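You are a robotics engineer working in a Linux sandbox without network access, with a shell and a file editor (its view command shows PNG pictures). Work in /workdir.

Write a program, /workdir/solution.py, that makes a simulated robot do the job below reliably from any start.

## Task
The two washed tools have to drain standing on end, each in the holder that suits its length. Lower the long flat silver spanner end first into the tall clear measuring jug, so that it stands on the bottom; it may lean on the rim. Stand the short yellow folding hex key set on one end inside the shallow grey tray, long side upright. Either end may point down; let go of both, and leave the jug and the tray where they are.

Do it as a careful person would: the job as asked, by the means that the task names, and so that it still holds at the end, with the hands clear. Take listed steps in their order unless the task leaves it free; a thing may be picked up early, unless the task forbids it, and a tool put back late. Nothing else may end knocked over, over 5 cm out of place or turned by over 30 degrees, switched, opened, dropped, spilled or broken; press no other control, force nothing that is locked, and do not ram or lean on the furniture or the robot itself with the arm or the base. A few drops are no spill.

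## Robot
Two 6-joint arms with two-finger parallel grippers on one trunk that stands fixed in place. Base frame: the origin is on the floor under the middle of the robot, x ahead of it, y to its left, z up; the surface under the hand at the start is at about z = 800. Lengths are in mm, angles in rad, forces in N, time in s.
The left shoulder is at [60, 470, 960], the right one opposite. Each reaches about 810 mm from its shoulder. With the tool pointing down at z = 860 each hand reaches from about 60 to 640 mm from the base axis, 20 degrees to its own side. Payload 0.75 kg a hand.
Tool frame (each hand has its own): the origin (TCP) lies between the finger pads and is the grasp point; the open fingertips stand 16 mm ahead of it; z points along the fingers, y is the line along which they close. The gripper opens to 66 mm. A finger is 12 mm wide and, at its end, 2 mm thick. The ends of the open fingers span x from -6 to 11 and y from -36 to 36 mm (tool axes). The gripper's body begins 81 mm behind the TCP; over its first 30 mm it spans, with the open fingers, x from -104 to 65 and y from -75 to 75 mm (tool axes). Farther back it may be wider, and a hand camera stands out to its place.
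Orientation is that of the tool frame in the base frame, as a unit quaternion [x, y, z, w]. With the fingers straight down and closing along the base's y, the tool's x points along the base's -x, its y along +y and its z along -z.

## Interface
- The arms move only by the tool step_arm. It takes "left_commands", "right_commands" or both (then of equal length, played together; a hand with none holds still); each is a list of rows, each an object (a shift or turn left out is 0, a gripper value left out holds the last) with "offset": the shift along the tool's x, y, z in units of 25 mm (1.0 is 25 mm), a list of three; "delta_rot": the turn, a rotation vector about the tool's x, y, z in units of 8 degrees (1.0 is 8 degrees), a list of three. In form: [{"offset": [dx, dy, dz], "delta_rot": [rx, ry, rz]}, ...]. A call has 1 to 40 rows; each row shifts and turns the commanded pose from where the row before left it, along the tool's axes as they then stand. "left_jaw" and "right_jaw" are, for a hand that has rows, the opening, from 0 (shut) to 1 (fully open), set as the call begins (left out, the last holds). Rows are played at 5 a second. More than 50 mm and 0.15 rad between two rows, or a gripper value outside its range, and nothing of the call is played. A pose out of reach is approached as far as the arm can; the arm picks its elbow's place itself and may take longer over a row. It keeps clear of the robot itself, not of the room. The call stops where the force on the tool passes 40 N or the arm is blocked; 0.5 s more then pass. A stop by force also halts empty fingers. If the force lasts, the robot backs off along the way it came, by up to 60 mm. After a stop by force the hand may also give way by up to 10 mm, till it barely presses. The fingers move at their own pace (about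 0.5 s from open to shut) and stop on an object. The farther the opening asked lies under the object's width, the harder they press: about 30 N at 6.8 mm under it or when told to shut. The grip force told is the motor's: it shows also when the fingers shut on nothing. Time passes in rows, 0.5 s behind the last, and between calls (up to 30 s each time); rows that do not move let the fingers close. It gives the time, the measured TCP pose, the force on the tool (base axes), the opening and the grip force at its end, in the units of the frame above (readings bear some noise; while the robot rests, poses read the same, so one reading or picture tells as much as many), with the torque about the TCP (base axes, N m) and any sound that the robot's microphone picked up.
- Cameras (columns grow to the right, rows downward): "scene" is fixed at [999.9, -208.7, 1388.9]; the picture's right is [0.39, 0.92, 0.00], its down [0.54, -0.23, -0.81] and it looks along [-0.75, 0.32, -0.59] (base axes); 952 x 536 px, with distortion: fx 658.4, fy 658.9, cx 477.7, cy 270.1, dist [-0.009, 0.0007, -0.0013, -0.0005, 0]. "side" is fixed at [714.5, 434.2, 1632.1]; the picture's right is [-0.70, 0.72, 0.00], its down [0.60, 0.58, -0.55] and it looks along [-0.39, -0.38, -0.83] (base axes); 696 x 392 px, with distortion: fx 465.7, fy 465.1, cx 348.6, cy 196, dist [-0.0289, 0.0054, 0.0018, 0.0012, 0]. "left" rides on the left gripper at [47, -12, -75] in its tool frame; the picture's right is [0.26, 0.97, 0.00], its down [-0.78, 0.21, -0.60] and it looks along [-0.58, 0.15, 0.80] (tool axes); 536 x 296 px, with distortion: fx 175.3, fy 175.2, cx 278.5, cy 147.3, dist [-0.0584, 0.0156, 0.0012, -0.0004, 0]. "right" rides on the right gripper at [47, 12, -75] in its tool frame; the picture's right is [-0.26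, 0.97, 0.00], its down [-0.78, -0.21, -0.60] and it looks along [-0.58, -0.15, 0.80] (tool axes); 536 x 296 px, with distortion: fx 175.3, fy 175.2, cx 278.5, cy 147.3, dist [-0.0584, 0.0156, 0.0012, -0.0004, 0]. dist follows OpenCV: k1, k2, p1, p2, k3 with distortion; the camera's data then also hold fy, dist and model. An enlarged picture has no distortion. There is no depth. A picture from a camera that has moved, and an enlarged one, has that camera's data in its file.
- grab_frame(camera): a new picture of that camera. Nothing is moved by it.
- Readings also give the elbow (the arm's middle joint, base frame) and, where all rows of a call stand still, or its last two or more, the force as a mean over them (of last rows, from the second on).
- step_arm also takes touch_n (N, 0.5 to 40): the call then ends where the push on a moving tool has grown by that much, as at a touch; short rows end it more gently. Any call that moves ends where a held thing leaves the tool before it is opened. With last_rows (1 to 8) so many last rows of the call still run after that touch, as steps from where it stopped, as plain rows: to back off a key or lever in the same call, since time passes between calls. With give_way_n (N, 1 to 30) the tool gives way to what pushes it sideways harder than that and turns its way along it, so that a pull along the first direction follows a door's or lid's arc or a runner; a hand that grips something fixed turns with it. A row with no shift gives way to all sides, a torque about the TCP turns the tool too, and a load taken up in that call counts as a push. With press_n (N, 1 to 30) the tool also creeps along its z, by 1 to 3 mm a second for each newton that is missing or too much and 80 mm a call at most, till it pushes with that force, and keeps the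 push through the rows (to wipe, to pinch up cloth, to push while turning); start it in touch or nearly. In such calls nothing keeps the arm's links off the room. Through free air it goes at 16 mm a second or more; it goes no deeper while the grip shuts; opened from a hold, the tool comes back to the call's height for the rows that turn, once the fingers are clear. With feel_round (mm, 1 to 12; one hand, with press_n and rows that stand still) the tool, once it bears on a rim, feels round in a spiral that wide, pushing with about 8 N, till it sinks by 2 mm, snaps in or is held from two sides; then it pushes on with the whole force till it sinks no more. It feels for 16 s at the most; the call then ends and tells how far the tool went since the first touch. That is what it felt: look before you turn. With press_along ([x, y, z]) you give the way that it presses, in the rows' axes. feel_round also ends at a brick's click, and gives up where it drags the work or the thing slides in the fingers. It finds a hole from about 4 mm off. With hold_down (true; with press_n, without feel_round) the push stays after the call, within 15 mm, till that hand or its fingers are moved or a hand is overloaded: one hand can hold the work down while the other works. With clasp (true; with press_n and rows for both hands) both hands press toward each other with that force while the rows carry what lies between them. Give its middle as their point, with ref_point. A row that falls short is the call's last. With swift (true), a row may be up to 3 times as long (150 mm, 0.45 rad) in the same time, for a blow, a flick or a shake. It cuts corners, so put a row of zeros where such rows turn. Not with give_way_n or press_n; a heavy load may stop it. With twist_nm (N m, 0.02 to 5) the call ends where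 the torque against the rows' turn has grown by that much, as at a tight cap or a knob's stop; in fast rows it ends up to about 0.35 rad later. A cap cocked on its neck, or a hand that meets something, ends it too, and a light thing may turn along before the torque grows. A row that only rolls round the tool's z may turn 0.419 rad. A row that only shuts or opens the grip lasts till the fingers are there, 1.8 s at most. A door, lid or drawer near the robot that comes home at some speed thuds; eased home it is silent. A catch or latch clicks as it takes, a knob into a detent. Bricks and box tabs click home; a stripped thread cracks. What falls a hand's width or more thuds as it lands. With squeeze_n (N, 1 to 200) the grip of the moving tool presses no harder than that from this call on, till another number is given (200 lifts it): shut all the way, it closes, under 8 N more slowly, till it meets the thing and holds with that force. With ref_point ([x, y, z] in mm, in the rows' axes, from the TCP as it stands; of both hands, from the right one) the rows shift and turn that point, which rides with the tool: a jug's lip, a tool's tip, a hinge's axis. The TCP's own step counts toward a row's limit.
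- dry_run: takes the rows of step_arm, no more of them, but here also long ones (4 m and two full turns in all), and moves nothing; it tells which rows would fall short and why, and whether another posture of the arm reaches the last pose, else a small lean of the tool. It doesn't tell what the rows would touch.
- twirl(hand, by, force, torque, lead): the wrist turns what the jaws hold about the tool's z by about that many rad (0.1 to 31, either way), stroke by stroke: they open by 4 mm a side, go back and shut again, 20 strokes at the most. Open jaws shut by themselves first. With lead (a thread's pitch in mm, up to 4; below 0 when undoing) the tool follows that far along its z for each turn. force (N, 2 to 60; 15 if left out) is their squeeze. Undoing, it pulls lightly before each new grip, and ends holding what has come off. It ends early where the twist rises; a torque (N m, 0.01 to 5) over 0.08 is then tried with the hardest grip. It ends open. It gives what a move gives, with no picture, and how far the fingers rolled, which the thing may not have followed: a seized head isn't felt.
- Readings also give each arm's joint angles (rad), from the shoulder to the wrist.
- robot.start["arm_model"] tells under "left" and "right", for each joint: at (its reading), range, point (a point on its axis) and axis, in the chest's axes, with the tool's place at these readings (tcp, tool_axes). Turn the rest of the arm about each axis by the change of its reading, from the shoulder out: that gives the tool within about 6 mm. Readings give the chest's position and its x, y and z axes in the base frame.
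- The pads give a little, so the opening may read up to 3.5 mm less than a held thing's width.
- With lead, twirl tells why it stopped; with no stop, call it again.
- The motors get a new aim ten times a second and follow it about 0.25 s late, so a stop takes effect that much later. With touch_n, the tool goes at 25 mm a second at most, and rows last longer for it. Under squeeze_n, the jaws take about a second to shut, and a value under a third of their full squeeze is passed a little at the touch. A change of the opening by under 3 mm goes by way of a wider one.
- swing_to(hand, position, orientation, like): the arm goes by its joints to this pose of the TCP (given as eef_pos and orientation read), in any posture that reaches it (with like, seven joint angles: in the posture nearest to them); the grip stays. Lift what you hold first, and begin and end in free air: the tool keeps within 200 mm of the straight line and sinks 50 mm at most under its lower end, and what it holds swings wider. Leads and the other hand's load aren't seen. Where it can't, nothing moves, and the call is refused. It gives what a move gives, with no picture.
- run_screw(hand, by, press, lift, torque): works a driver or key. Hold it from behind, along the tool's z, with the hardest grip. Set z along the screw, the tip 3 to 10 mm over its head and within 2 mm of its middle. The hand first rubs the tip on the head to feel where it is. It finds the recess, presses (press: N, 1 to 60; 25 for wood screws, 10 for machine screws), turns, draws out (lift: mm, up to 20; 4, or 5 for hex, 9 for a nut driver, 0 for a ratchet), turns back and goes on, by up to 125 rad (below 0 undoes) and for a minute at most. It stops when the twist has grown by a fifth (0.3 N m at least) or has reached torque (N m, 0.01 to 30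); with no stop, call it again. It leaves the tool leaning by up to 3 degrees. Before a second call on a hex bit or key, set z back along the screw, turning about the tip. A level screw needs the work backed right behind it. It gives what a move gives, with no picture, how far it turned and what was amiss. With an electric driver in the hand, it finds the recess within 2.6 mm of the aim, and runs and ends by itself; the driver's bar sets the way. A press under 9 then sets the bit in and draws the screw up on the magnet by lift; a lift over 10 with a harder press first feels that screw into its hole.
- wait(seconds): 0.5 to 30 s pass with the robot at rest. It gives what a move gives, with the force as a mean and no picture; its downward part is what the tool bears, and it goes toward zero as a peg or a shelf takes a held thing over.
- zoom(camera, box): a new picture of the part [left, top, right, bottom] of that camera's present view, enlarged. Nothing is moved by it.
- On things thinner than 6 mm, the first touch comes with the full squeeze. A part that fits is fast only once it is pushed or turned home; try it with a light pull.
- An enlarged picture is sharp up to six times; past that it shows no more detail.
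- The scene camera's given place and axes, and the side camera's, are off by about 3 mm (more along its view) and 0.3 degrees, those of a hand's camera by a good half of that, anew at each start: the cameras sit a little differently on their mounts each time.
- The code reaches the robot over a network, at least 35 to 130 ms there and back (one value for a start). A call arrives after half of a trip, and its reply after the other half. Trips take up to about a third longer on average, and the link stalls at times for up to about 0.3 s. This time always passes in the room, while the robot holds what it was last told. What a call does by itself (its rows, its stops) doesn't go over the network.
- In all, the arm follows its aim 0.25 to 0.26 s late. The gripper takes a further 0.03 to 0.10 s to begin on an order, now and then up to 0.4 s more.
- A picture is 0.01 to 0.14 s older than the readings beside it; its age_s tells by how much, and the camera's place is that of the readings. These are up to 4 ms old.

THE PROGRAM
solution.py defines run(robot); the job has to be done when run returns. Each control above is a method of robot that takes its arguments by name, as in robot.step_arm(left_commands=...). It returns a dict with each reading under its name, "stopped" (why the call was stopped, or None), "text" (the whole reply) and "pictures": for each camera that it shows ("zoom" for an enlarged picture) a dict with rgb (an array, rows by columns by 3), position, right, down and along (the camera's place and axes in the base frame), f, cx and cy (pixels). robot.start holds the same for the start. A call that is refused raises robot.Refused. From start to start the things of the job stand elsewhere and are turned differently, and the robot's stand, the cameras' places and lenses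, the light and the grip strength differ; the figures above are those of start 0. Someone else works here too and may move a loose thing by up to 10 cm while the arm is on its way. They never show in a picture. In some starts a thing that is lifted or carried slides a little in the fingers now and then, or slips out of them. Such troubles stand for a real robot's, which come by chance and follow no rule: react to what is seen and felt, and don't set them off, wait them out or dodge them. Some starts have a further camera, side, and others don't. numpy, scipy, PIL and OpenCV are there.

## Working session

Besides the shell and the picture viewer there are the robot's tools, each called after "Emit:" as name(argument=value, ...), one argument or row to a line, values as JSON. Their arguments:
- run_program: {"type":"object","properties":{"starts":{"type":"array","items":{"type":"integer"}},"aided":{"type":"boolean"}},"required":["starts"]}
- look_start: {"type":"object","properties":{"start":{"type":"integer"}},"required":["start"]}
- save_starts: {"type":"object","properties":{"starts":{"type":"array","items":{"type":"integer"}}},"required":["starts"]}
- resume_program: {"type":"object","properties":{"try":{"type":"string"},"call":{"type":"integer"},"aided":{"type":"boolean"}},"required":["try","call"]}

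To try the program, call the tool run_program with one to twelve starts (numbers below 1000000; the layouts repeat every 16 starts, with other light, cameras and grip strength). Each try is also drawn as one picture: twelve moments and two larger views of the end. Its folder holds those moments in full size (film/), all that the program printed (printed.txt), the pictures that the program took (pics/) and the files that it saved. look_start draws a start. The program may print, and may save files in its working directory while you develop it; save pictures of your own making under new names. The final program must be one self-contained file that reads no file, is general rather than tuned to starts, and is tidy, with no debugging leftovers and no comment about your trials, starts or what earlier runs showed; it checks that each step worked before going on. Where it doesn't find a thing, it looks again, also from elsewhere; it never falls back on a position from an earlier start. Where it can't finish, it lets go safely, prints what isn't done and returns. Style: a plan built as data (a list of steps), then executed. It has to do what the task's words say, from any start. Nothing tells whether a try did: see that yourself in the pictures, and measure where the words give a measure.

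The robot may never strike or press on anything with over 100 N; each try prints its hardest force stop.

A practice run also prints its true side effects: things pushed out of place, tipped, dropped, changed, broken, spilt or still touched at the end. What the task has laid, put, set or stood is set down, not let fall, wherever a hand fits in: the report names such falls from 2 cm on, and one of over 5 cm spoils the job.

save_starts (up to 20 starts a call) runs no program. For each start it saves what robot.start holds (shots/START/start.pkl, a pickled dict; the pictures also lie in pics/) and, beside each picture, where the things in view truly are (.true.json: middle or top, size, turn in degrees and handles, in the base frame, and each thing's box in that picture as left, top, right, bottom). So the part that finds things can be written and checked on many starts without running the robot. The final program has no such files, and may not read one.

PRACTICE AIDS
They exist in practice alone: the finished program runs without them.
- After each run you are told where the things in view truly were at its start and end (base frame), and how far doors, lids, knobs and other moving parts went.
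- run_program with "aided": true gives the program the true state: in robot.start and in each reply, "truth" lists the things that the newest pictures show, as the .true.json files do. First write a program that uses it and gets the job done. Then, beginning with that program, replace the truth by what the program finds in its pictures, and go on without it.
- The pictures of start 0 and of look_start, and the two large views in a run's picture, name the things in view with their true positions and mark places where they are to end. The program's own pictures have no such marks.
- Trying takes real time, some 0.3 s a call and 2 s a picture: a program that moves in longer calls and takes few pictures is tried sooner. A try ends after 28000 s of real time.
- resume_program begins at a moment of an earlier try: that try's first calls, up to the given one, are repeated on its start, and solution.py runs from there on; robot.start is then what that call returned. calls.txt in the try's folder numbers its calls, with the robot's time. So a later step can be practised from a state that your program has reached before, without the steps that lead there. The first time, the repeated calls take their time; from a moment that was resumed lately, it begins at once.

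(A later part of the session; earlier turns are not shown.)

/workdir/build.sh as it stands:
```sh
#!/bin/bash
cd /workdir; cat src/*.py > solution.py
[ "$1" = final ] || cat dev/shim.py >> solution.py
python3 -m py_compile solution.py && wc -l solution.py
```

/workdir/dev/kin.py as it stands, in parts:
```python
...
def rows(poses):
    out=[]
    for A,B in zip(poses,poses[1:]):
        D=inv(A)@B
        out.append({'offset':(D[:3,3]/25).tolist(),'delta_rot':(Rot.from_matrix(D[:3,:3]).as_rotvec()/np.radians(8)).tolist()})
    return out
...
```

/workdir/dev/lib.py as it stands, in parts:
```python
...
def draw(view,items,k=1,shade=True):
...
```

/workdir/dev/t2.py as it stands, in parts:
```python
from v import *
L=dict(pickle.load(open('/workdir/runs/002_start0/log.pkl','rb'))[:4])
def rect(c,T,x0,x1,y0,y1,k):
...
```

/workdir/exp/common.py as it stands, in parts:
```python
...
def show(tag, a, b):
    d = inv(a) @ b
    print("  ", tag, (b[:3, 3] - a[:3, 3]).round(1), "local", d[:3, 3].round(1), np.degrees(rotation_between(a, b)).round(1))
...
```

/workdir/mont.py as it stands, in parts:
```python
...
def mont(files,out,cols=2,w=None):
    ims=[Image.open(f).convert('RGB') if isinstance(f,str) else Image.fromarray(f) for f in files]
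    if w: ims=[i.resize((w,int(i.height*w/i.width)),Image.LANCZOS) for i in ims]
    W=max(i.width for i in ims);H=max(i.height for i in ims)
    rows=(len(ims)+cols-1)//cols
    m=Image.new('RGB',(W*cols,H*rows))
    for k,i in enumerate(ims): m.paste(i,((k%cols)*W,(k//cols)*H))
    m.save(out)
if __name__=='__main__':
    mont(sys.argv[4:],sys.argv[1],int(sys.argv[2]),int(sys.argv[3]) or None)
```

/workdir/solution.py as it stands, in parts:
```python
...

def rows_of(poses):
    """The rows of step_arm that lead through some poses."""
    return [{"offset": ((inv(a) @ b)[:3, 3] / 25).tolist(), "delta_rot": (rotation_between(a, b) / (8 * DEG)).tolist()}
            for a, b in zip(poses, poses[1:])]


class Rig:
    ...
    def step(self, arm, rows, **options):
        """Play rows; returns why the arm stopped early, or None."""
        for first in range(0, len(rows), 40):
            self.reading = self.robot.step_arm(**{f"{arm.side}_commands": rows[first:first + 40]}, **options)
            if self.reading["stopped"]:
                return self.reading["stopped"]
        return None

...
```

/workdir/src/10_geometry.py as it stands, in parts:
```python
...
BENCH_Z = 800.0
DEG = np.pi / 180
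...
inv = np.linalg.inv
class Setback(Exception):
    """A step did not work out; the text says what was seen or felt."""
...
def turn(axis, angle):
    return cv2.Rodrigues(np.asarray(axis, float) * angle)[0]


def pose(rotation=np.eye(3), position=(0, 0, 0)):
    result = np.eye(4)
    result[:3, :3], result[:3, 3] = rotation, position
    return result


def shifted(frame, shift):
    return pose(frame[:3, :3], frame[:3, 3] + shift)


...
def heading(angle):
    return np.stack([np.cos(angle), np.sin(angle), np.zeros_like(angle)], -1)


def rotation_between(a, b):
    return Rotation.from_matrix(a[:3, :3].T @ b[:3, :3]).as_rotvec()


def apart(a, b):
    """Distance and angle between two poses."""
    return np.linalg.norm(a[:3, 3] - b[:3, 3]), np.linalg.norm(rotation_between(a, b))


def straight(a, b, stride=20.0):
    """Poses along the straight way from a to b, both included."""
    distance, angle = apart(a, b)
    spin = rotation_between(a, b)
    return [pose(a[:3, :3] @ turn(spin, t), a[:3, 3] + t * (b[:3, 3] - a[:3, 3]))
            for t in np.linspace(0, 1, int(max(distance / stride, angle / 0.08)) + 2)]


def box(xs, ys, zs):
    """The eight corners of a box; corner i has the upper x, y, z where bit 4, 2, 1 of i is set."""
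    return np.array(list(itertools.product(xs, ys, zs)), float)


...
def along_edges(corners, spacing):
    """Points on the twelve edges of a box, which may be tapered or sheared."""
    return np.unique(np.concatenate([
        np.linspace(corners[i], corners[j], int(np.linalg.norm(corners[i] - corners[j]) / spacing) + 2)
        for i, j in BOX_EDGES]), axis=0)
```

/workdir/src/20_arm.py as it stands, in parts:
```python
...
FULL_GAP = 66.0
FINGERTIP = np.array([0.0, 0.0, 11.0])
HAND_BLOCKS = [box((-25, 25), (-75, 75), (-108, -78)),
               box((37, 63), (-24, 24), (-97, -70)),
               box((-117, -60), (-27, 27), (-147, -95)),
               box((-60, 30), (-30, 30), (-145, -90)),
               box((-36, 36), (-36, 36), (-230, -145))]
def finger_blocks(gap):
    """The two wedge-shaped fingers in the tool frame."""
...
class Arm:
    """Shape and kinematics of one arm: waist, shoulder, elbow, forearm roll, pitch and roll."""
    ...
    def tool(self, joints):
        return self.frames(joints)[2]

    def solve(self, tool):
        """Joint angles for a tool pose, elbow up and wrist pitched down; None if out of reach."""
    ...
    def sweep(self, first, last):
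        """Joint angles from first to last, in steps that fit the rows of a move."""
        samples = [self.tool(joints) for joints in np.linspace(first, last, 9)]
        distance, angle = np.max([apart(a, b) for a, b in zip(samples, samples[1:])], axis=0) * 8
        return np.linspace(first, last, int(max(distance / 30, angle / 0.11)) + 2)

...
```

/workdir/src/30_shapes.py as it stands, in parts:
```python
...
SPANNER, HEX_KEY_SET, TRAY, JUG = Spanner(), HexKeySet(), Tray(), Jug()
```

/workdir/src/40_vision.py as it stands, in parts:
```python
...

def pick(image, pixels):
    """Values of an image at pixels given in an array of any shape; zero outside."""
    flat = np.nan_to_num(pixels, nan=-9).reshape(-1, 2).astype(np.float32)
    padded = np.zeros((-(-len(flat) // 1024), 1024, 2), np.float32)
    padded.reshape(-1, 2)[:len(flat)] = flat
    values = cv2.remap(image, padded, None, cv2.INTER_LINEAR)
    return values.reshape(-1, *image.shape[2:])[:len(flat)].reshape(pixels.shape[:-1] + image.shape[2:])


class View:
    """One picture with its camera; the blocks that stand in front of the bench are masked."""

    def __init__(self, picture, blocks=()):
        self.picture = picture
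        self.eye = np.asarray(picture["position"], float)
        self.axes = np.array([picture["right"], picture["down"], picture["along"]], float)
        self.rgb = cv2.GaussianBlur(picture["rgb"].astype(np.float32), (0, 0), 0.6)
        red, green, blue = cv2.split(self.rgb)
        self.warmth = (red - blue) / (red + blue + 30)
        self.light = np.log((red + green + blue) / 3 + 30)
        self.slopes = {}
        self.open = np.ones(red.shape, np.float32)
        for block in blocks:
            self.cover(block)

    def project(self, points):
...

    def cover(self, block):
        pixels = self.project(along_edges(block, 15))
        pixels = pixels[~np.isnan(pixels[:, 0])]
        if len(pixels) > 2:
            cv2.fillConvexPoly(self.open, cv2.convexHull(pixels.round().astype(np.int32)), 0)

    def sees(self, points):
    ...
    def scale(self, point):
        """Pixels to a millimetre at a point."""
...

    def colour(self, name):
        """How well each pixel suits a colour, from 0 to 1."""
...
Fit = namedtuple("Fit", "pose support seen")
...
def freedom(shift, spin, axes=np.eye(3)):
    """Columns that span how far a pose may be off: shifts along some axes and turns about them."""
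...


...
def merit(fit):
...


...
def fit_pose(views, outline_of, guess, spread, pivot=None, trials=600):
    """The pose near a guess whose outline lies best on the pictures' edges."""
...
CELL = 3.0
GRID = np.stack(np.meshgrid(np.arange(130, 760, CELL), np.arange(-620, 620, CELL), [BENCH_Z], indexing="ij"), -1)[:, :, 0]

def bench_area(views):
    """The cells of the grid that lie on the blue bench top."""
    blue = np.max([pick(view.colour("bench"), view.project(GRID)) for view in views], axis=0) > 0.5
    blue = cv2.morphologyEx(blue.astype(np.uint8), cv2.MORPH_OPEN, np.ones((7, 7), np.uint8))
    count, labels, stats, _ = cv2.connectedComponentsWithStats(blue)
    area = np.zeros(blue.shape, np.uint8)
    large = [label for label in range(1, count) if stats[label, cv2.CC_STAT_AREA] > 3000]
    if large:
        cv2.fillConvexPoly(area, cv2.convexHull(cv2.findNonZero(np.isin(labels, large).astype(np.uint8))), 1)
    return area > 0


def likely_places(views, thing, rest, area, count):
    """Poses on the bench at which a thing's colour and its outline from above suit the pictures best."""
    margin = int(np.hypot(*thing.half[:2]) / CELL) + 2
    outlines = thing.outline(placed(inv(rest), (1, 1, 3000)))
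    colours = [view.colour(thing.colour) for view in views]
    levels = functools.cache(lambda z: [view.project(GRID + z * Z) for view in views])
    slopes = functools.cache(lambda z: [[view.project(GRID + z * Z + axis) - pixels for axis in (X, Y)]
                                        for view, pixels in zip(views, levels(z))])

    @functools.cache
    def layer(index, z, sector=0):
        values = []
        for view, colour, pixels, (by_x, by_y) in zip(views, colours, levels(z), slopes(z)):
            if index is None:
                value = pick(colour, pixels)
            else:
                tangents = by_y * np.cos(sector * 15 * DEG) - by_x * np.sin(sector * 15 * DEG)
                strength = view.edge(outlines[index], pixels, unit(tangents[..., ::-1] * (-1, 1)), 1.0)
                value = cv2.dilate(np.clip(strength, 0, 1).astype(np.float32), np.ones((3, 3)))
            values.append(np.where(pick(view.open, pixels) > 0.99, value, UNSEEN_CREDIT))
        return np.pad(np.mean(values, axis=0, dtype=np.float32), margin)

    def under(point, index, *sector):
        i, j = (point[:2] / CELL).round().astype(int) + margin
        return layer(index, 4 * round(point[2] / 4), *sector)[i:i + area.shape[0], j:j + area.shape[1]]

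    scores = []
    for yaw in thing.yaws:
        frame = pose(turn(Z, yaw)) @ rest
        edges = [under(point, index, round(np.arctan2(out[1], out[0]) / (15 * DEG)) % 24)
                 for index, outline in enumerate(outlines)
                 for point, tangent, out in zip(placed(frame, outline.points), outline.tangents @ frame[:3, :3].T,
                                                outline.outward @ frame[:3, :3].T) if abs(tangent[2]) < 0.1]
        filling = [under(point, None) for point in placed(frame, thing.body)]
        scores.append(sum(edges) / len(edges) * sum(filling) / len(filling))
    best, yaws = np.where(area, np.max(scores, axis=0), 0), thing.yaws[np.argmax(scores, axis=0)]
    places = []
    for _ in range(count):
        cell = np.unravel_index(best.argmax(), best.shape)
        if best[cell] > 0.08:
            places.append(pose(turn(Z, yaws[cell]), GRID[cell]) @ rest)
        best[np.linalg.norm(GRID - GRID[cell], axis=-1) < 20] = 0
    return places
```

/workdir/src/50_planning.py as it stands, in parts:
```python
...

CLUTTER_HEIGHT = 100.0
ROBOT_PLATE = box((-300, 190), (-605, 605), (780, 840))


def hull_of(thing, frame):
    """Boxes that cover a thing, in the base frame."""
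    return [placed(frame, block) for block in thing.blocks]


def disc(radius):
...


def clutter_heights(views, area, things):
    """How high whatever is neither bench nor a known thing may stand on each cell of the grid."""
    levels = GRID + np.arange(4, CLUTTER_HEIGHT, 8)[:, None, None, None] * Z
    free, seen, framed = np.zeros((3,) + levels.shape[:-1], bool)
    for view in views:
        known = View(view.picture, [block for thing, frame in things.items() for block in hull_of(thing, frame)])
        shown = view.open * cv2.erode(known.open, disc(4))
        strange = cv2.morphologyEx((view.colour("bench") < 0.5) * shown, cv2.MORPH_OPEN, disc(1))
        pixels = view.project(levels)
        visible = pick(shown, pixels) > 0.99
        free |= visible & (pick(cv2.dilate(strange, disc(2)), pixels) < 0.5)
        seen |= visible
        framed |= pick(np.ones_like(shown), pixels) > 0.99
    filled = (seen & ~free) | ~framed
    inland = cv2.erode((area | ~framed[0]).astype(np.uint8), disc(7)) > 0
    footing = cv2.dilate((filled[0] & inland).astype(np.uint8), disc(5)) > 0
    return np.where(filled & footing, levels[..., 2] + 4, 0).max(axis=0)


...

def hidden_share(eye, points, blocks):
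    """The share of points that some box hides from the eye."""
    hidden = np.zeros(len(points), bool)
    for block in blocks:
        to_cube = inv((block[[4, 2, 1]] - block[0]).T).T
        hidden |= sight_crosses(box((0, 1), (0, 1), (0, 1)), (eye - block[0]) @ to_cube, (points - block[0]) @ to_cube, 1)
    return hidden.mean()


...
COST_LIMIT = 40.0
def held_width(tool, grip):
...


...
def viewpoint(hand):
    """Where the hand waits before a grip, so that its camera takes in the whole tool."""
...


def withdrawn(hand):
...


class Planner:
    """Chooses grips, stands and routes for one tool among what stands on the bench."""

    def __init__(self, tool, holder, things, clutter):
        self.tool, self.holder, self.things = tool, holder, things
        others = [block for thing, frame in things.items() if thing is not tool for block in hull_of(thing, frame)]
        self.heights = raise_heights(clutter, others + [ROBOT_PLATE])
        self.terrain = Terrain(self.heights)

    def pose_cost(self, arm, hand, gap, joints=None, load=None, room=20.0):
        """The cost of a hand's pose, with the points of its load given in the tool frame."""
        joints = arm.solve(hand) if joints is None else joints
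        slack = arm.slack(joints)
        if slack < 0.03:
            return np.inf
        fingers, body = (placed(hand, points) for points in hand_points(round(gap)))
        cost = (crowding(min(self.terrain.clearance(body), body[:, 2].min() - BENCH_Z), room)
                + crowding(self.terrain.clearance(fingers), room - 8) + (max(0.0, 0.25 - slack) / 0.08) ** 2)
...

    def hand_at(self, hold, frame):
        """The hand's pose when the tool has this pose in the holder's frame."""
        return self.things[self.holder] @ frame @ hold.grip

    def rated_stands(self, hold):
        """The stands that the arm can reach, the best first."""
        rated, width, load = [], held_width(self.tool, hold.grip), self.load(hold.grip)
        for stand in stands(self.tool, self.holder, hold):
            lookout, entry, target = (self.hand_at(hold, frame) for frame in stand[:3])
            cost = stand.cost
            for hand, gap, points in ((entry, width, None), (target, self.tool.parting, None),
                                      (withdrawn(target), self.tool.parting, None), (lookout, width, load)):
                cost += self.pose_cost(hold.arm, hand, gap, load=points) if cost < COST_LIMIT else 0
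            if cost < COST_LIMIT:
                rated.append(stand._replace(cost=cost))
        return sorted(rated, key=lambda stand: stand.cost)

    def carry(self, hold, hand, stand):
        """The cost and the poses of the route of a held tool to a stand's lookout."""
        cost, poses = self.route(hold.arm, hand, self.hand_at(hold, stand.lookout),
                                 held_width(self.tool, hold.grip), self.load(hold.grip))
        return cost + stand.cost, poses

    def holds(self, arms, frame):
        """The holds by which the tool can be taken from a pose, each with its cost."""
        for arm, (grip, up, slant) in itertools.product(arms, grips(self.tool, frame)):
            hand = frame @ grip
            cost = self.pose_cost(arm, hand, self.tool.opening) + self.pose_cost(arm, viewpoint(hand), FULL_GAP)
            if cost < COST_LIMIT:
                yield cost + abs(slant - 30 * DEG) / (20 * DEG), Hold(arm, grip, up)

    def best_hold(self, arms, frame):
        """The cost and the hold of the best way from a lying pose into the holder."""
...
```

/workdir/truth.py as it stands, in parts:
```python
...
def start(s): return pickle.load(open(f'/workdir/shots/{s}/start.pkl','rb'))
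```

View /workdir/pics/a.png

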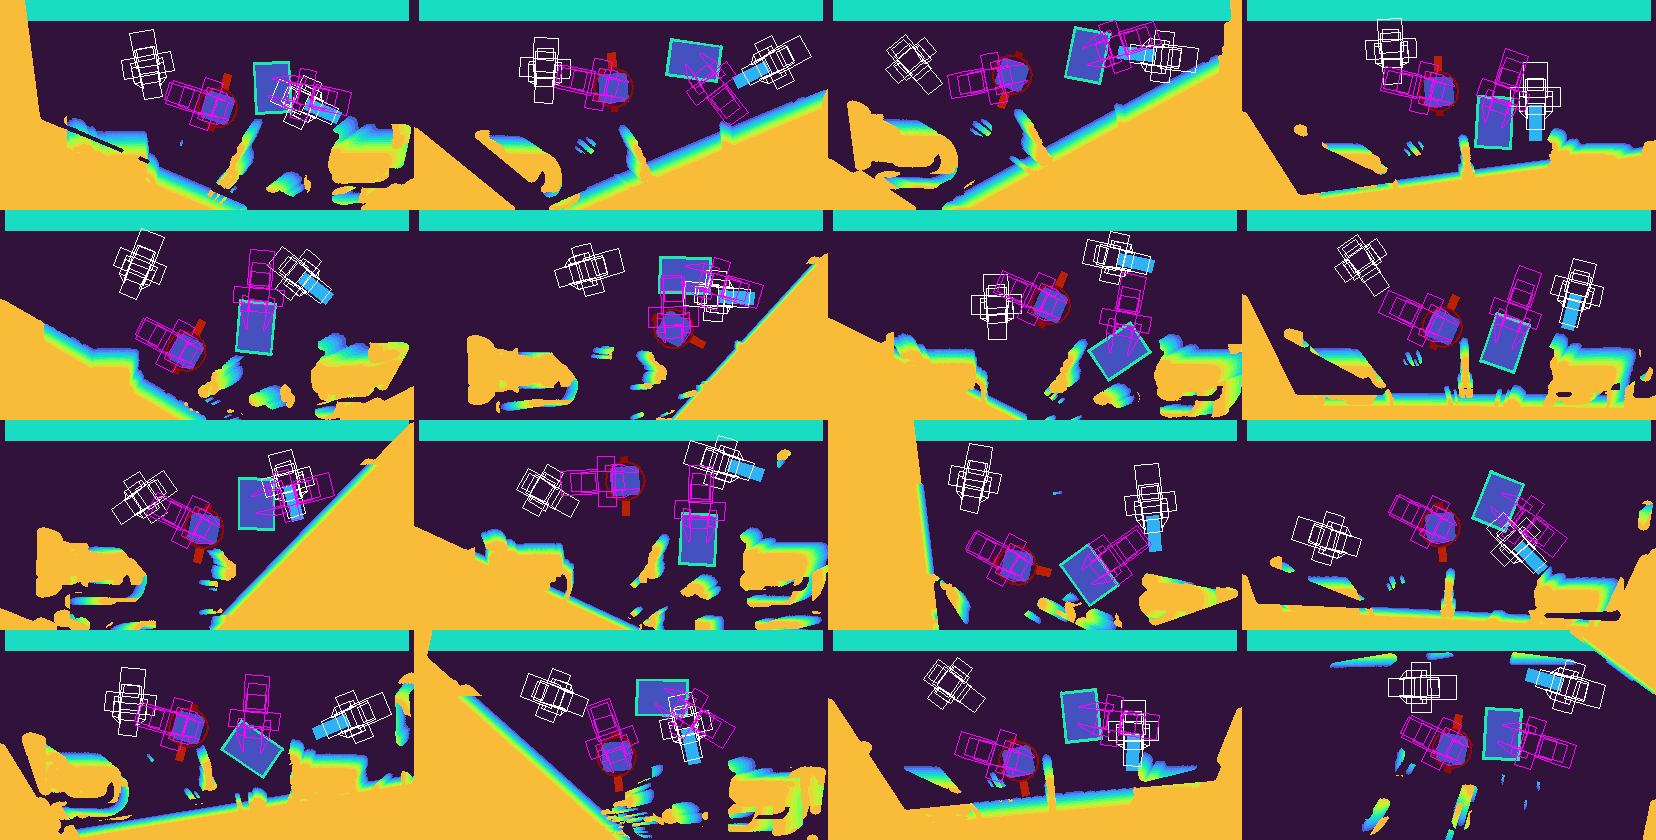

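```bash
cd /workdir; python3 - <<'E'
s=open('src/40_vision.py').read()
a=s.index('def bench_area(views):');b=s.index('def likely_places')
s=s[:a]+'''def bench_area(views):
    """The cells of the grid that lie within the bounds of the blue bench top."""
    blue = np.max([pick(view.colour("bench"), view.project(GRID)) for view in views], axis=0) > 0.5
    blue = cv2.morphologyEx(blue.astype(np.uint8), cv2.MORPH_OPEN, np.ones((7, 7), np.uint8))
    count, labels, stats, _ = cv2.connectedComponentsWithStats(blue)
    large = [label for label in range(1, count) if stats[label, cv2.CC_STAT_AREA] > 3000]
    left, top, width, height = cv2.boundingRect(np.isin(labels, large).astype(np.uint8))
    area = np.zeros(blue.shape, bool)
    area[top:top + height, left:left + width] = True
    return area


'''+s[b:]
s=s.replace('''    def __init__(self, picture, blocks=()):
        self.picture = picture
''','''    def __init__(self, camera, picture, blocks=()):
        self.camera, self.picture = camera, picture
        self.fixed = camera in FIXED_CAMERAS
''')
s=s.replace('''        self.open = np.ones(red.shape, np.float32)
        for block in blocks:
            self.cover(block)
''','''        self.open = 1 - self.shadow(blocks)
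''')
s=s.replace('''    def cover(self, block):
        pixels = self.project(along_edges(block, 15))
        pixels = pixels[~np.isnan(pixels[:, 0])]
        if len(pixels) > 2:
            cv2.fillConvexPoly(self.open, cv2.convexHull(pixels.round().astype(np.int32)), 0)
''','''    def shadow(self, blocks):
        """An image that is 1 where some boxes show."""
        image = np.zeros(self.light.shape, np.float32)
        for block in blocks:
            pixels = self.project(along_edges(block, 15))
            pixels = pixels[~np.isnan(pixels[:, 0])]
            if len(pixels) > 2:
                cv2.fillConvexPoly(image, cv2.convexHull(pixels.round().astype(np.int32)), 1)
        return image

    def without(self, blocks):
        return View(self.camera, self.picture, self.blocks + blocks)
''')
s=s.replace("        self.camera, self.picture = camera, picture\n","        self.camera, self.picture, self.blocks = camera, picture, list(blocks)\n")
s=s.replace('''def pick(image, pixels):''','''FIXED_CAMERAS = ("scene", "side")


def pick(image, pixels):''')
open('src/40_vision.py','w').write(s)

s=open('src/50_planning.py').read()
a=s.index('CLUTTER_HEIGHT = 100.0');b=s.index('def hull_of')
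s=s[:a]+"ROBOT_PLATE = box((-300, 190), (-605, 605), (780, 840))\n\n\n"+s[b:]
a=s.index('def clutter_heights');b=s.index('def hidden_share')
s=s[:a]+'''@functools.cache
def hand_points(gap):
    """Points on the fingers and on the rest of the hand, in the tool frame."""
    return [np.concatenate([along_edges(block, 16) for block in blocks]) for blocks in (finger_blocks(gap), HAND_BLOCKS)]


def crowding(clearance, wanted):
    """The cost of passing an obstacle this closely."""
    return 8 * (max(0.0, wanted - clearance) / wanted) ** 2 + (10 if clearance <= 0 else 0)


class Terrain:
    """A height map of obstacles, raised to cover some boxes; it rates hand poses and routes."""
    RADII = np.array([0, 3, 6, 9, 12, 15, 18, 24, 30, 42])

    def __init__(self, heights, blocks):
        self.heights = heights.astype(np.float32)
        for block in blocks + [ROBOT_PLATE]:
            cells = ((block[:, 1::-1] - GRID[0, 0, 1::-1]) / CELL).round().astype(np.int32)
            under = cv2.fillConvexPoly(np.zeros(heights.shape, np.float32), cv2.convexHull(cells), block[:, 2].max())
            self.heights = np.maximum(self.heights, under)
        self.tops = np.array([cv2.dilate(self.heights, disc(radius / CELL)) for radius in self.RADII])

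    def clearance(self, points):
        cells = np.clip(((points[:, :2] - GRID[0, 0, :2]) / CELL).round(), 0, np.array(GRID.shape[:2]) - 1).astype(int)
        above = points[:, 2] - self.tops[:, cells[:, 0], cells[:, 1]]
        if above[0].min() < 0:
            return above[0].min() / 4
        return min(np.maximum(above, self.RADII[:, None]).min(), self.RADII[-1])

    def pose_cost(self, arm, hand, gap, load=None, joints=None, room=20.0):
        """The cost of a hand's pose, with the points of its load given in the tool frame."""
        slack = arm.slack(arm.solve(hand) if joints is None else joints)
        if slack < 0.03:
            return np.inf
        fingers, body = hand_points(round(gap))
        cost = crowding(self.clearance(placed(hand, fingers)), room - 8) + (max(0.0, 0.25 - slack) / 0.08) ** 2
        for points in (placed(hand, part) for part in (body, load) if part is not None):
            cost += crowding(min(self.clearance(points), points[:, 2].min() - BENCH_Z), room)
        return cost

    def route(self, arm, first, last, gap, load=None):
        """The cost and the poses of the cheapest route up, across and down between two hand poses."""
        best = np.inf, None
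        for rise, drop in sorted(itertools.product((0, 50, 110, 180, 260), (0, 50, 120, 200)), key=sum):
            cost = (rise + drop) / 150
            ends = shifted(first, rise * Z), shifted(last, drop * Z)
            joints = [arm.solve(end) for end in ends]
            if cost >= best[0] or min(map(arm.slack, joints)) < 0:
                continue
            across = [(arm.tool(angles), angles) for angles in arm.sweep(*joints)]
            cost += max(self.pose_cost(arm, hand, gap, load, angles, room=40) for hand, angles in across)
            cost += np.abs(joints[1] - joints[0]).sum() / 8
            if cost < best[0]:
                best = cost, straight(first, ends[0])[:-1] + [hand for hand, _ in across] + straight(ends[1], last)[1:]
        return best


'''+s[b:]
a=s.index('class Planner:');b=s.index('    def hand_at')
s=s[:a]+'''class Planner:
    """Chooses the hold and the stand for one tool, given its holder's pose and the obstacles."""

    def __init__(self, tool, holder, place, terrain):
        self.tool, self.holder, self.place, self.terrain = tool, holder, place, terrain

    def load(self, grip):
        return placed(inv(grip), np.concatenate([along_edges(block, 20) for block in self.tool.blocks]))

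'''+s[b:]
s=s.replace("return self.things[self.holder] @ frame @ hold.grip","return self.place @ frame @ hold.grip")
s=s.replace("self.pose_cost(hold.arm, hand, gap, load=points)","self.terrain.pose_cost(hold.arm, hand, gap, points)")
s=s.replace('''        cost, poses = self.route(hold.arm, hand, self.hand_at(hold, stand.lookout),
                                 held_width(self.tool, hold.grip), self.load(hold.grip))''','''        cost, poses = self.terrain.route(hold.arm, hand, self.hand_at(hold, stand.lookout),
                                         held_width(self.tool, hold.grip), self.load(hold.grip))''')
s=s.replace('''            cost = self.pose_cost(arm, hand, self.tool.opening) + self.pose_cost(arm, viewpoint(hand), FULL_GAP)
''','''            cost = self.terrain.pose_cost(arm, hand, self.tool.opening)
            cost += self.terrain.pose_cost(arm, viewpoint(hand), FULL_GAP)
''')
open('src/50_planning.py','w').write(s.rstrip('\n')+'\n\n\n')
E
cat > src/60_rig.py <<'E'
# --------------------------------------------------------------------------------------- robot

def rows_of(poses):
    """The rows of step_arm that lead through some poses."""
    return [{"offset": ((inv(a) @ b)[:3, 3] / 25).tolist(), "delta_rot": (rotation_between(a, b) / (8 * DEG)).tolist()}
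            for a, b in zip(poses, poses[1:])]


class Rig:
    """The robot with its latest readings.  Moves start from the pose that is read."""

    def __init__(self, robot):
        self.robot = robot
        self.reading = robot.start
        self.arms = [Arm(side, robot.start) for side in ("right", "left")]
        self.fixed = {camera: View(camera, picture)
                      for camera, picture in robot.start["pictures"].items() if camera in FIXED_CAMERAS}

    def hand(self, arm):
        return pose(Rotation.from_quat(self.reading[f"{arm.side}_orientation"]).as_matrix(),
                    self.reading[f"{arm.side}_eef_pos"])

    def joints(self, arm):
        return np.delete(self.reading[f"{arm.side}_joint angles"], 2)

    def gap(self, arm):
        return self.reading[f"{arm.side}_finger_gap"]

    def blocks(self, arm):
        return arm.blocks(self.joints(arm), self.hand(arm), self.gap(arm))

    def play(self, arm, rows, **options):
        for first in range(0, len(rows), 40):
            try:
                self.reading = self.robot.step_arm(**{f"{arm.side}_commands": rows[first:first + 40]}, **options)
            except self.robot.Refused as refusal:
                raise Setback(f"the {arm.side} arm refused a move: {refusal}") from refusal
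            if self.reading["stopped"]:
                raise Setback(self.reading["stopped"])

    def follow(self, arm, poses):
        if poses is None:
            raise Setback(f"there is no route for the {arm.side} arm")
        self.play(arm, rows_of(poses))

    def move(self, arm, goal, within=np.inf, stride=20.0):
        """Go straight to a pose, and make up for the soft joints until the reading is near it."""
        for _ in range(3):
            self.follow(arm, straight(self.hand(arm), goal, stride))
            distance, angle = apart(self.hand(arm), goal)
            if distance < within and angle < within * 0.5 * DEG:
                break

    def touch_down(self, arm, down):
        """Sink along a direction until the hand or its load bears lightly on something."""
        for _ in range(5):
            before = self.hand(arm)
            self.play(arm, [{}] * 5, press_n=TOUCH_FORCE, press_along=(down @ before[:3, :3]).tolist())
            if (self.hand(arm) - before)[:3, 3] @ down < 1.5:
                return

    def set_gap(self, arm, gap):
        self.play(arm, [{}], **{f"{arm.side}_jaw": gap / FULL_GAP})

    def masks(self, camera):
        """Boxes that cover what a camera sees of the robot."""
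        return [block for arm in self.arms for block in
                (hull_of_fingers(self.hand(arm), self.gap(arm)) if arm.side == camera else self.blocks(arm))]

    def view(self, camera):
        return View(camera, self.robot.grab_frame(camera=camera)["pictures"][camera], self.masks(camera))

    def close_up(self, view, points, margin):
        """An enlarged picture of some points of a view and what lies around them; else the view itself."""
        pixels = view.project(points)
        pad = margin * view.scale(points.mean(axis=0))
        low, high = np.maximum(pixels.min(axis=0) - pad, 0), np.minimum(pixels.max(axis=0) + pad, view.open.shape[::-1])
        if not np.all(high - low > 20):
            return view
        reply = self.robot.zoom(camera=view.camera, box=[int(value) for value in (*low, *high)])
        return View(view.camera, reply["pictures"]["zoom"], self.masks(view.camera))


E
sed -i 's/hull_of_fingers(self.hand(arm), self.gap(arm))/placed(self.hand(arm), finger_blocks(self.gap(arm)))/; s/^def rows_of/TOUCH_FORCE = 4.0\n\n\ndef rows_of/' src/60_rig.py
cat > src/65_bench.py <<'E'
# --------------------------------------------------------------------------------------- bench

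VOXELS = GRID + np.arange(4, 100, 8)[:, None, None, None] * Z
ON_BENCH = freedom((4, 4, 0), (0, 0, 4 * DEG))
FOUND = 0.6


def sight(view, thing, guess, spread, pivot=None, trials=2000):
    """Fit a thing's outline to one view."""
    return fit_pose([view], thing.outline, guess, spread, pivot, trials)


class Bench:
    """What is known of the bench top: the things of the job, and the space that was seen to be empty."""

    def __init__(self, rig):
        self.rig = rig
        self.things = {}
        self.area = np.zeros(GRID.shape[:2], bool)
        self.empty = np.zeros(VOXELS.shape[:-1], bool)
        self.clutter = np.full(GRID.shape[:2], BENCH_Z + JUG.height)

    def terrain(self, arm=None, without=None):
        """The obstacles for an arm, the other arm among them."""
        blocks = [block for thing, frame in self.things.items() if thing is not without for block in hull_of(thing, frame)]
        return Terrain(self.clutter, blocks + [block for other in self.rig.arms if arm not in (None, other)
                                               for block in self.rig.blocks(other)])

    def travel(self, arm, goal, without=None):
        """Take an empty hand to a pose, clear of all obstacles."""
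        self.rig.follow(arm, self.terrain(arm, without).route(arm, self.rig.hand(arm), goal, self.rig.gap(arm))[1])

    def park(self, arm):
        """Fold an arm away to where it hides least of the bench from the scene camera."""
        points = box(np.linspace(230, 620, 10), np.linspace(-400, 450, 20), (BENCH_Z, BENCH_Z + 120))
        options = []
        for angle in np.array([90, 60, 30, 0, -30]) * DEG:
            hand = pose(turn(Z, arm.mirror * angle) @ turn(Y, np.pi),
                        arm.shoulder + 250 * heading(arm.mirror * angle) + 130 * Z)
            hidden = hidden_share(self.rig.fixed["scene"].eye, points, arm.blocks(arm.solve(hand), hand, FULL_GAP))
            options.append((hidden - 0.01 * angle, hand))
        hand = min(options, key=lambda option: option[0])[1]
        if apart(self.rig.hand(arm), hand)[0] > 40:
            self.travel(arm, hand)

    def examine(self, view, thing, frame):
        """Fit a thing that rests on the bench to an enlarged picture."""
        view = self.rig.close_up(view, np.concatenate(hull_of(thing, frame)), 45 if thing is JUG else 20)
        turns = np.arange(0, 360, 30) * DEG if thing is JUG else [0]
        spread = freedom((3, 3, 0), (0, 0, (12 if thing is JUG else 2) * DEG))
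        return max((sight(view, thing, frame @ pose(turn(Z, yaw)), spread, trials=200) for yaw in turns), key=merit)

    def search(self, view, thing):
        """The pose of a thing that rests on the bench, or None if the view does not show it."""
        fits = [fit_pose([view], thing.outline, place, ON_BENCH, trials=200)
                for rest in thing.rests for place in likely_places([view], thing, rest, self.area, 6)]
        for fit in sorted(fits, key=merit, reverse=True)[:3]:
            fit = self.examine(view, thing, fit.pose)
            if merit(fit) > FOUND:
                return fit.pose
        return None

    def map_clutter(self, views):
        """Estimate how high whatever is neither bench nor a known thing may stand on each cell."""
        known = [block for thing, frame in self.things.items() for block in hull_of(thing, frame)]
        blocked, excused = np.zeros((2,) + self.empty.shape, bool)
        for view in views:
            doubt = 2 if view.fixed else 14
            explained = cv2.dilate(view.shadow(known), disc(doubt + 2))
            strange = cv2.morphologyEx((view.colour("bench") < 0.5) * view.open * (1 - explained), cv2.MORPH_OPEN, disc(1))
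            pixels = view.project(VOXELS)
            visible = pick(view.open * (1 - explained), pixels) > 0.99
            blocked |= visible & (pick(strange, pixels) > 0.5)
            self.empty |= visible & (pick(cv2.dilate(strange, disc(doubt)), pixels) < 0.5)
            excused |= pick(explained, pixels) > 0.01
        filled = ~self.empty & (blocked | ~excused)
        inland = cv2.erode(self.area.astype(np.uint8), disc(7)) > 0
        footing = cv2.dilate((filled[0] & inland).astype(np.uint8), disc(5)) > 0
        self.clutter = np.where(filled & footing, VOXELS[..., 2] + 4, 0).max(axis=0)

    def survey(self, wanted):
        """Clear the fixed cameras' view and find some things anew."""
        for arm in self.rig.arms:
            self.park(arm)
        views = [self.rig.view(camera) for camera in self.rig.fixed]
        self.area |= bench_area(views)
        for thing in wanted:
            self.things.pop(thing, None)
            for view in views:
                frame = self.search(view, thing)
                if frame is not None:
                    self.things[thing] = frame
                    break
        self.map_clutter(views)


E
cat > src/70_steps.py <<'E'
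# --------------------------------------------------------------------------------------- steps

ARM_ERROR = freedom(13, 3.5 * DEG)
BACKLASH = 0.3 * ARM_ERROR
CONFIRMED = 0.6


class Job:
    """The steps that take one tool into its holder, and what they have found out so far."""

    def __init__(self, rig, bench, tool, holder):
        self.rig, self.bench, self.tool, self.holder = rig, bench, tool, holder
        self.planner = self.hold = self.stand = None
        self.aim = None     # the pose of the thing that the hand approaches, as the hand's camera tells it

    @property
    def arm(self):
        return self.hold.arm

    @property
    def hand(self):
        return self.rig.hand(self.arm)

    def holding(self):
        return self.hold is not None and -5 < self.rig.gap(self.arm) - held_width(self.tool, self.hold.grip) < 5

    def take_aim(self, view, thing, spread):
        """Correct the aim by what the hand's camera shows."""
        fit = sight(view, thing, self.aim, spread, self.hand[:3, 3])
        if fit.seen > 0.2:
            if fit.support < CONFIRMED and thing is self.tool:
                raise Setback(f"the {thing.name} is not where it was")
            self.aim = fit.pose

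    def watch_load(self):
        """Measure how the tool sits in the fingers; returns the picture with the tool masked."""
        if not self.holding():
            raise Setback(f"the fingers do not hold the {self.tool.name}")
        view, hand = self.rig.view(self.arm.side), self.hand
        fit = sight(view, self.tool, hand @ inv(self.hold.grip),
                    freedom((4, 2, 3), np.array([1.5, 4, 1.5]) * DEG, hand[:3, :3]), placed(hand, FINGERTIP))
        if fit.support > CONFIRMED:
            self.hold = self.hold._replace(grip=inv(fit.pose) @ hand)
        return view.without(hull_of(self.tool, hand @ inv(self.hold.grip)))

    def survey(self):
        self.bench.survey([thing for thing in (SPANNER, JUG, HEX_KEY_SET, TRAY)
                           if thing in (self.tool, self.holder) or thing not in self.bench.things])
        for thing in (self.tool, self.holder):
            if thing not in self.bench.things:
                raise Setback(f"the {thing.name} was not found")

    def choose_hold(self):
        things = self.bench.things
        self.planner = Planner(self.tool, self.holder, things[self.holder], self.bench.terrain(without=self.tool))
        cost, self.hold = self.planner.best_hold(self.rig.arms, things[self.tool])
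        if cost > COST_LIMIT:
            raise Setback(f"no arm has room to take the {self.tool.name} to the {self.holder.name}")

    def reach_for_tool(self):
        self.aim = self.bench.things[self.tool]
        self.bench.travel(self.arm, viewpoint(self.aim @ self.hold.grip))
        self.take_aim(self.rig.view(self.arm.side), self.tool, ARM_ERROR)

    def straddle_tool(self):
        self.rig.move(self.arm, shifted(self.aim @ self.hold.grip, (self.tool.waist[2] + 17) * Z))
        self.rig.set_gap(self.arm, self.tool.opening)
        self.take_aim(self.rig.view(self.arm.side), self.tool, BACKLASH)
        self.rig.move(self.arm, shifted(self.aim @ self.hold.grip, 2 * Z), stride=7)
        if self.tool.tip_height == 0:
            self.rig.touch_down(self.arm, -Z)
        self.take_aim(self.rig.view(self.arm.side), self.tool, BACKLASH)

    def grip_tool(self):
        self.hold = self.hold._replace(grip=inv(self.aim) @ self.hand)
        self.rig.set_gap(self.arm, 0)
        if not self.holding():
            raise Setback(f"the fingers missed the {self.tool.name}")

    def lift_tool(self):
        self.rig.move(self.arm, shifted(self.hand, 60 * Z), stride=10)
        self.watch_load()

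    def carry_to_holder(self):
        options = [(*self.planner.carry(self.hold, self.hand, stand), stand) for stand in self.planner.rated_stands(self.hold)[:6]]
        cost, poses, self.stand = min(options, key=lambda option: option[0], default=(np.inf, None, None))
        self.rig.follow(self.arm, poses)
        self.rig.move(self.arm, self.planner.hand_at(self.hold, self.stand.lookout))
        self.aim = self.bench.things[self.holder]
        self.take_aim(self.watch_load(), self.holder, ARM_ERROR)

    def lower_into_holder(self):
        for frame in (self.stand.entry, shifted(self.stand.target, 30 * Z), shifted(self.stand.target, 8 * Z)):
            self.rig.move(self.arm, self.aim @ frame @ self.hold.grip, within=6, stride=12)
            self.take_aim(self.watch_load(), self.holder, BACKLASH)
        self.rig.touch_down(self.arm, -self.aim[:3, 2])
        self.take_aim(self.watch_load(), self.holder, BACKLASH)

    def let_go(self):
        self.released = self.hand @ inv(self.hold.grip)
        self.bench.things[self.tool] = self.bench.things[self.holder] @ inv(self.aim) @ self.released
        self.rig.set_gap(self.arm, self.tool.parting)
        self.rig.move(self.arm, withdrawn(self.hand), stride=12)

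    def check_standing(self):
        view = self.rig.view(self.arm.side)
        sight(view, self.tool, self.released, freedom(6, 5 * DEG))
        self.rig.set_gap(self.arm, FULL_GAP)
        self.bench.park(self.arm)
        frame = self.bench.things[self.tool]
        view = self.rig.close_up(self.rig.fixed["scene"], np.concatenate(hull_of(self.tool, frame)), 40)
        sight(view, self.tool, frame, freedom(6, 5 * DEG))


ROUTINE = [Job.survey, Job.choose_hold, Job.reach_for_tool, Job.straddle_tool, Job.grip_tool, Job.lift_tool,
           Job.carry_to_holder, Job.lower_into_holder, Job.let_go, Job.check_standing]


def perform(step):
    step[1](step[0])


def run(robot):
    rig = Rig(robot)
    bench = Bench(rig)
    for job in (Job(rig, bench, SPANNER, JUG), Job(rig, bench, HEX_KEY_SET, TRAY)):
        try:
            for action in ROUTINE:
                perform((job, action))
        except Setback as setback:
            print(setback)
            return
E
cat > dev/shim.py <<'E'


# ---- development shim
import pickle as _pickle
_NOTES, _TRACE, _STATE = [], [], dict(step='', spy=None, depth=0)
_sight, _perform, _run = sight, perform, run
def sight(view, thing, guess, *a, **k):
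    fit = _sight(view, thing, guess, *a, **k)
    n = dict(tag=_STATE['step'], call=len(_STATE['spy'].log), camera=view.camera, picture=view.picture, blocks=view.blocks,
             thing=thing.name, guess=guess, fitted=fit.pose, support=fit.support, seen=fit.seen, args=(a, k))
    if _NOTES and _NOTES[-1]['picture'] is view.picture and _NOTES[-1]['thing'] == thing.name:
        if merit(fit) > merit(Fit(None, _NOTES[-1]['support'], _NOTES[-1]['seen'])): _NOTES[-1] = n
    else: _NOTES.append(n)
    return fit
def perform(step):
    job = step[0]
    _STATE['step'] = job.tool.name[:3] + ':' + step[1].__name__
    rec = dict(step=_STATE['step'], first=len(_STATE['spy'].log))
    _TRACE.append(rec)
    try: return _perform(step)
    except Setback as e:
        rec['setback'] = str(e); raise
    finally:
        h = job.hold
        rec.update(last=len(_STATE['spy'].log), things={t.name: f for t, f in job.bench.things.items()}, aim=job.aim, stand=job.stand and tuple(job.stand),
                   hold=h and (h.arm.side, h.grip, h.up), clutter=job.bench.clutter if 'survey' in rec['step'] or 'choose' in rec['step'] else None)
class _Spy:
    def __init__(s, robot):
        s._r = robot; s.start = robot.start; s.Refused = robot.Refused; s.log = []
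        if _NO_SIDE: s.start = dict(s.start, pictures={k: v for k, v in s.start['pictures'].items() if k != 'side'})
    def __getattr__(s, name):
        def call(**k):
            r = getattr(s._r, name)(**k); s.log.append((name, k, r)); return r
        return call
_NO_SIDE = False
def run(robot):
    spy = _STATE['spy'] = _Spy(robot)
    try: _run(spy)
    finally: _pickle.dump(dict(start=robot.start, log=spy.log, notes=_NOTES, trace=_TRACE), open('log.pkl', 'wb'))
E
cat > dev/notes.py <<'E'
from lib import *
import os,re
TH={t.name:t for t in (SPANNER,HEX_KEY_SET,TRAY,JUG)}
def load(run):
    d=glob.glob(f'/workdir/runs/{int(run):03d}_*')[0]
    return pickle.load(open(d+'/log.pkl','rb'))
def nview(n): return View(n['camera'],n['picture'],n['blocks'])
def nimg(n,W=536,i=''):
    v=nview(n);th=TH[n['thing']];k=min(W/v.open.shape[1],W*.66/v.open.shape[0])
    im=draw(v,[(th.outline,n['guess'],(255,255,0)),(th.outline,n['fitted'],(255,0,255))],k,shade=True)
    im=np.pad(im,((0,max(0,int(W*.56)-im.shape[0])),(0,max(0,W-im.shape[1])),(0,0)))
    cv2.putText(im,f"{i} {n['tag']} {n['support']:.2f} {n['seen']:.2f}",(4,14),0,.5,(255,255,255),1);return im
def table(L):
    for i,n in enumerate(L['notes']):
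        d=n['fitted'][:3,3]-n['guess'][:3,3]
        print(f"{i:2d} c{n['call']:3d} {n['tag']:22s} {n['camera']:5s} {n['thing'][:4]} {n['support']:.2f} {n['seen']:.2f} d{d.round(0)} r{np.degrees(n['guess'][:3,:3]@rotation_between(n['guess'],n['fitted'])).round(0)}")
if __name__=='__main__':
    L=load(sys.argv[1]);N=L['notes']
    if len(sys.argv)==2: table(L);sys.exit()
    I=range(len(N)) if sys.argv[2]=='all' else [j for p in sys.argv[2].split(',') for j in (range(int(p.split('-')[0]),int(p.split('-')[1])+1) if '-' in p else [int(p)])]
    W=int(sys.argv[3]) if len(sys.argv)>3 else 480
    mont([nimg(N[i],W,i) for i in I],'/workdir/pics/a.png',max(1,1920//W))
E
cat mont.py; ./build.sh
```

```text
import sys
from PIL import Image
def mont(files,out,cols=2,w=None):
    ims=[Image.open(f).convert('RGB') if isinstance(f,str) else Image.fromarray(f) for f in files]
    if w: ims=[i.resize((w,int(i.height*w/i.width)),Image.LANCZOS) for i in ims]
    W=max(i.width for i in ims);H=max(i.height for i in ims)
    rows=(len(ims)+cols-1)//cols
    m=Image.new('RGB',(W*cols,H*rows))
    for k,i in enumerate(ims): m.paste(i,((k%cols)*W,(k//cols)*H))
    m.save(out)
if __name__=='__main__':
    mont(sys.argv[4:],sys.argv[1],int(sys.argv[2]),int(sys.argv[3]) or None)
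1127 solution.py
```

Emit:
run_program(
  starts=[0],
  aided=true,
)

```text
start 0: the program crashed; ended at 95 s after 56 calls; force stops 0; side effects: hex key set is still touched; picture: runs/011_start0/film.png
truly, at the start (base frame, mm): spanner middle [419.0, -162.0, 805.0], turned -169.0 degrees; jug top [458.0, 32.0, 804.0], turned 162.0 degrees; hex key set middle [470.0, 345.0, 814.0], turned 66.0 degrees; clip tray top [400.0, 196.0, 804.0], turned -87.0 degrees; measuring jug middle [444.0, 36.0, 872.0], turned 162.0 degrees; hose clips tray middle [400.0, 196.0, 822.0], turned -87.0 degrees; test front clamp lever middle [595.0, 100.0, 851.0], turned to 42.0 degrees (shut 0.0, open 42.0); test front clamp arm middle [637.0, 100.0, 845.0], turned to 80.0 degrees (shut 0.0, open 80.0); loose bypass pump outlet elbow middle [553.0, 371.0, 851.0], turned to 0.0 degrees (shut 0.0, open -90.0); pressure switch pump middle [614.0, -291.0, 847.0], turned -90.0 degrees; loose switch pump outlet elbow middle [553.0, -364.0, 851.0], turned to 0.0 degrees (shut 0.0, open -90.0); black pump lead middle [692.0, -197.0, 806.0]; red pump lead middle [689.0, -203.0, 806.0]; long brass hose barb middle [546.0, -393.0, 851.0], turned 90.0 degrees
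truly, at the end (base frame, mm): spanner middle [460.0, 49.0, 900.0], turned 75.0 degrees; jug top [457.0, 28.0, 804.0], turned 162.0 degrees; hex key set middle [398.0, 254.0, 932.0], turned 130.0 degrees; clip tray top [400.0, 196.0, 804.0], turned -87.0 degrees; hose clips tray middle [400.0, 196.0, 822.0], turned -87.0 degrees; loose bypass pump outlet elbow middle [553.0, 371.0, 851.0], turned to 0.0 degrees (shut 0.0, open -90.0); measuring jug middle [443.0, 33.0, 872.0], turned 162.0 degrees; test front clamp lever middle [595.0, 100.0, 851.0], turned to 42.0 degrees (shut 0.0, open 42.0); bypass pump middle [615.0, 455.0, 847.0], turned -90.0 degrees; loose bypass pump inlet elbow middle [677.0, 371.0, 851.0], turned to 0.0 degrees (shut 0.0, open -90.0); test front clamp arm middle [637.0, 100.0, 845.0], turned to 80.0 degrees (shut 0.0, open 80.0); loose bypass pump connector middle [723.0, 408.0, 807.0], turned -86.0 degrees; red pump lead middle [689.0, 532.0, 806.0]; black pump lead middle [692.0, 538.0, 806.0]; test rear clamp arm middle [783.0, 100.0, 845.0], turned to 80.0 degrees (shut 0.0, open 80.0)
truly, parts that move: test front clamp lever turns from 0 (shut) to 42 (open) degrees: 42 at the start, 42 to 42 on the way, 42 at the end; test front clamp arm turns from 0 (shut) to 80 (open) degrees: 80 at the start, 80 to 80 on the way, 80 at the end; loose bypass pump outlet elbow turns from 0 (shut) to -90 (open) degrees: 0 at the start, 0 to 0 on the way, 0 at the end; loose switch pump outlet elbow turns from 0 (shut) to -90 (open) degrees: 0 at the start, 0 to 0 on the way, 0 at the end; loose switch pump inlet elbow turns from 0 (shut) to -90 (open) degrees: 0 at the start, 0 to 0 on the way, 0 at the end; test rear clamp arm turns from 0 (shut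) to 80 (open) degrees: 80 at the start, 80 to 80 on the way, 80 at the end; test rear clamp lever turns from 0 (shut) to 42 (open) degrees: 42 at the start, 42 to 42 on the way, 42 at the end; loose bypass pump inlet elbow turns from 0 (shut) to -90 (open) degrees: 0 at the start, 0 to 0 on the way, 0 at the end
Traceback (most recent call last):
  File "solution.py", line 1126, in run
    try: _run(spy)
         ~~~~^^^^^
  File "solution.py", line 1085, in run
    perform((job, action))
    ~~~~~~~^^^^^^^^^^^^^^^
  File "solution.py", line 1108, in perform
    try: return _perform(step)
                ~~~~~~~~^^^^^^
  File "solution.py", line 1076, in perform
    step[1](step[0])
    ~~~~~~~^^^^^^^^^
  File "solution.py", line 1046, in carry_to_holder
    self.take_aim(self.watch_load(), self.holder, ARM_ERROR)
    ~~~~~~~~~~~~~^^^^^^^^^^^^^^^^^^^^^^^^^^^^^^^^^^^^^^^^^^^
  File "solution.py", line 985, in take_aim
    fit = sight(view, thing, self.aim, spread, self.hand[:3, 3])
  File "solution.py", line 1096, in sight
    fit = _sight(view, thing, guess, *a, **k)
  File "solution.py", line 870, in sight
    return fit_pose([view], thing.outline, guess, spread, pivot, trials)
  File "solution.py", line 522, in fit_pose
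    offsets = [snap(views, outline_of, guess, spread, pivot, offset, reaches) for offset in offsets[:2]]
               ~~~~^^^^^^^^^^^^^^^^^^^^^^^^^^^^^^^^^^^^^^^^^^^^^^^^^^^^^^^^^^
  File "solution.py", line 492, in snap
    strength = view.edge(outline, pixels + steps[:, None, None] * normals, normals, 1.0)
  File "solution.py", line 423, in edge
    slopes = pick(self.slopes[outline.kind, blur], pixels)
  File "solution.py", line 351, in pick
    values = cv2.remap(image, padded, None, cv2.INTER_LINEAR)
cv2.error: OpenCV(4.12.0) /io/opencv/modules/imgproc/src/imgwarp.cpp:1703: error: (-215:Assertion failed) !_map1.empty() in function 'remap'
```

```bash
cd /workdir/dev; python3 notes.py 11; python3 notes.py 11 4-20 480
```

```text
 0 c  5 spa:survey             scene span 0.85 1.00 d[ 0. -0.  0.] r[0. 0. 0.]
 1 c  6 spa:survey             scene jug 0.84 1.00 d[0. 1. 0.] r[ 0.  0. -0.]
 2 c  7 spa:survey             scene hex  0.99 1.00 d[1. 0. 0.] r[ 0.  0. -0.]
 3 c  8 spa:survey             scene tray 0.88 1.00 d[ 1. -0.  0.] r[ 0.  0. -0.]
 4 c 10 spa:reach_for_tool     right span 0.82 1.00 d[ 13. -20.   4.] r[-0.  0. -4.]
 5 c 13 spa:straddle_tool      right span 0.78 0.89 d[ 1.  5. -2.] r[-0.  0.  0.]
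 6 c 17 spa:straddle_tool      right span 0.71 0.95 d[ 2.  1. -1.] r[-0.  0. -0.]
 7 c 20 spa:lift_tool          right span 0.67 0.72 d[ 2. -2. -2.] r[-0. -1.  2.]
 8 c 23 spa:carry_to_holder    right span 0.38 0.89 d[-5. -2. -1.] r[2. 1. 0.]
 9 c 23 spa:carry_to_holder    right jug 0.87 0.24 d[-23. -11. -11.] r[-2.  4. -0.]
10 c 26 spa:lower_into_holder  right span 0.17 0.70 d[1. 1. 0.] r[ 0. -0. -0.]
11 c 26 spa:lower_into_holder  right jug 0.39 0.32 d[11. -1. -2.] r[-0. -1. -0.]
12 c 28 spa:lower_into_holder  right span 0.33 0.62 d[ 3.  3. -2.] r[ 1. -2. -0.]
13 c 28 spa:lower_into_holder  right jug 0.58 0.35 d[13.  1.  3.] r[-0. -1.  0.]
14 c 30 spa:lower_into_holder  right span 0.33 0.62 d[ 3.  3. -2.] r[ 1. -2. -0.]
15 c 30 spa:lower_into_holder  right jug 0.51 0.36 d[1. 1. 1.] r[-0. -0. -0.]
16 c 33 spa:lower_into_holder  right span 0.32 0.64 d[ 2.  2. -1.] r[ 0. -1.  0.]
17 c 33 spa:lower_into_holder  right jug 0.52 0.37 d[-0.  1.  0.] r[ 0.  0. -0.]
18 c 36 spa:check_standing     right span 0.48 0.84 d[-1.  2. -1.] r[ 0.  3. -1.]
19 c 39 spa:check_standing     scene span 0.57 1.00 d[ 1. -5. -3.] r[-11.  13.   1.]
20 c 42 hex:survey             scene hex  0.99 1.00 d[1. 0. 0.] r[ 0.  0. -0.]
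21 c 43 hex:survey             scene tray 0.78 1.00 d[ 1. -0.  0.] r[0. 0. 0.]
22 c 45 hex:reach_for_tool     left  hex  0.90 1.00 d[  4. -17.   0.] r[-3.  1. -2.]
23 c 48 hex:straddle_tool      left  hex  0.72 1.00 d[0. 2. 2.] r[ 0. -0.  0.]
24 c 50 hex:straddle_tool      left  hex  0.85 1.00 d[ 0.  2. -3.] r[-0. -0. -0.]
25 c 53 hex:lift_tool          left  hex  0.87 0.78 d[ 4. -1. -1.] r[-2.  1.  1.]
26 c 56 hex:carry_to_holder    left  hex  0.76 0.79 d[-1.  2.  1.] r[4. 0. 0.]
```

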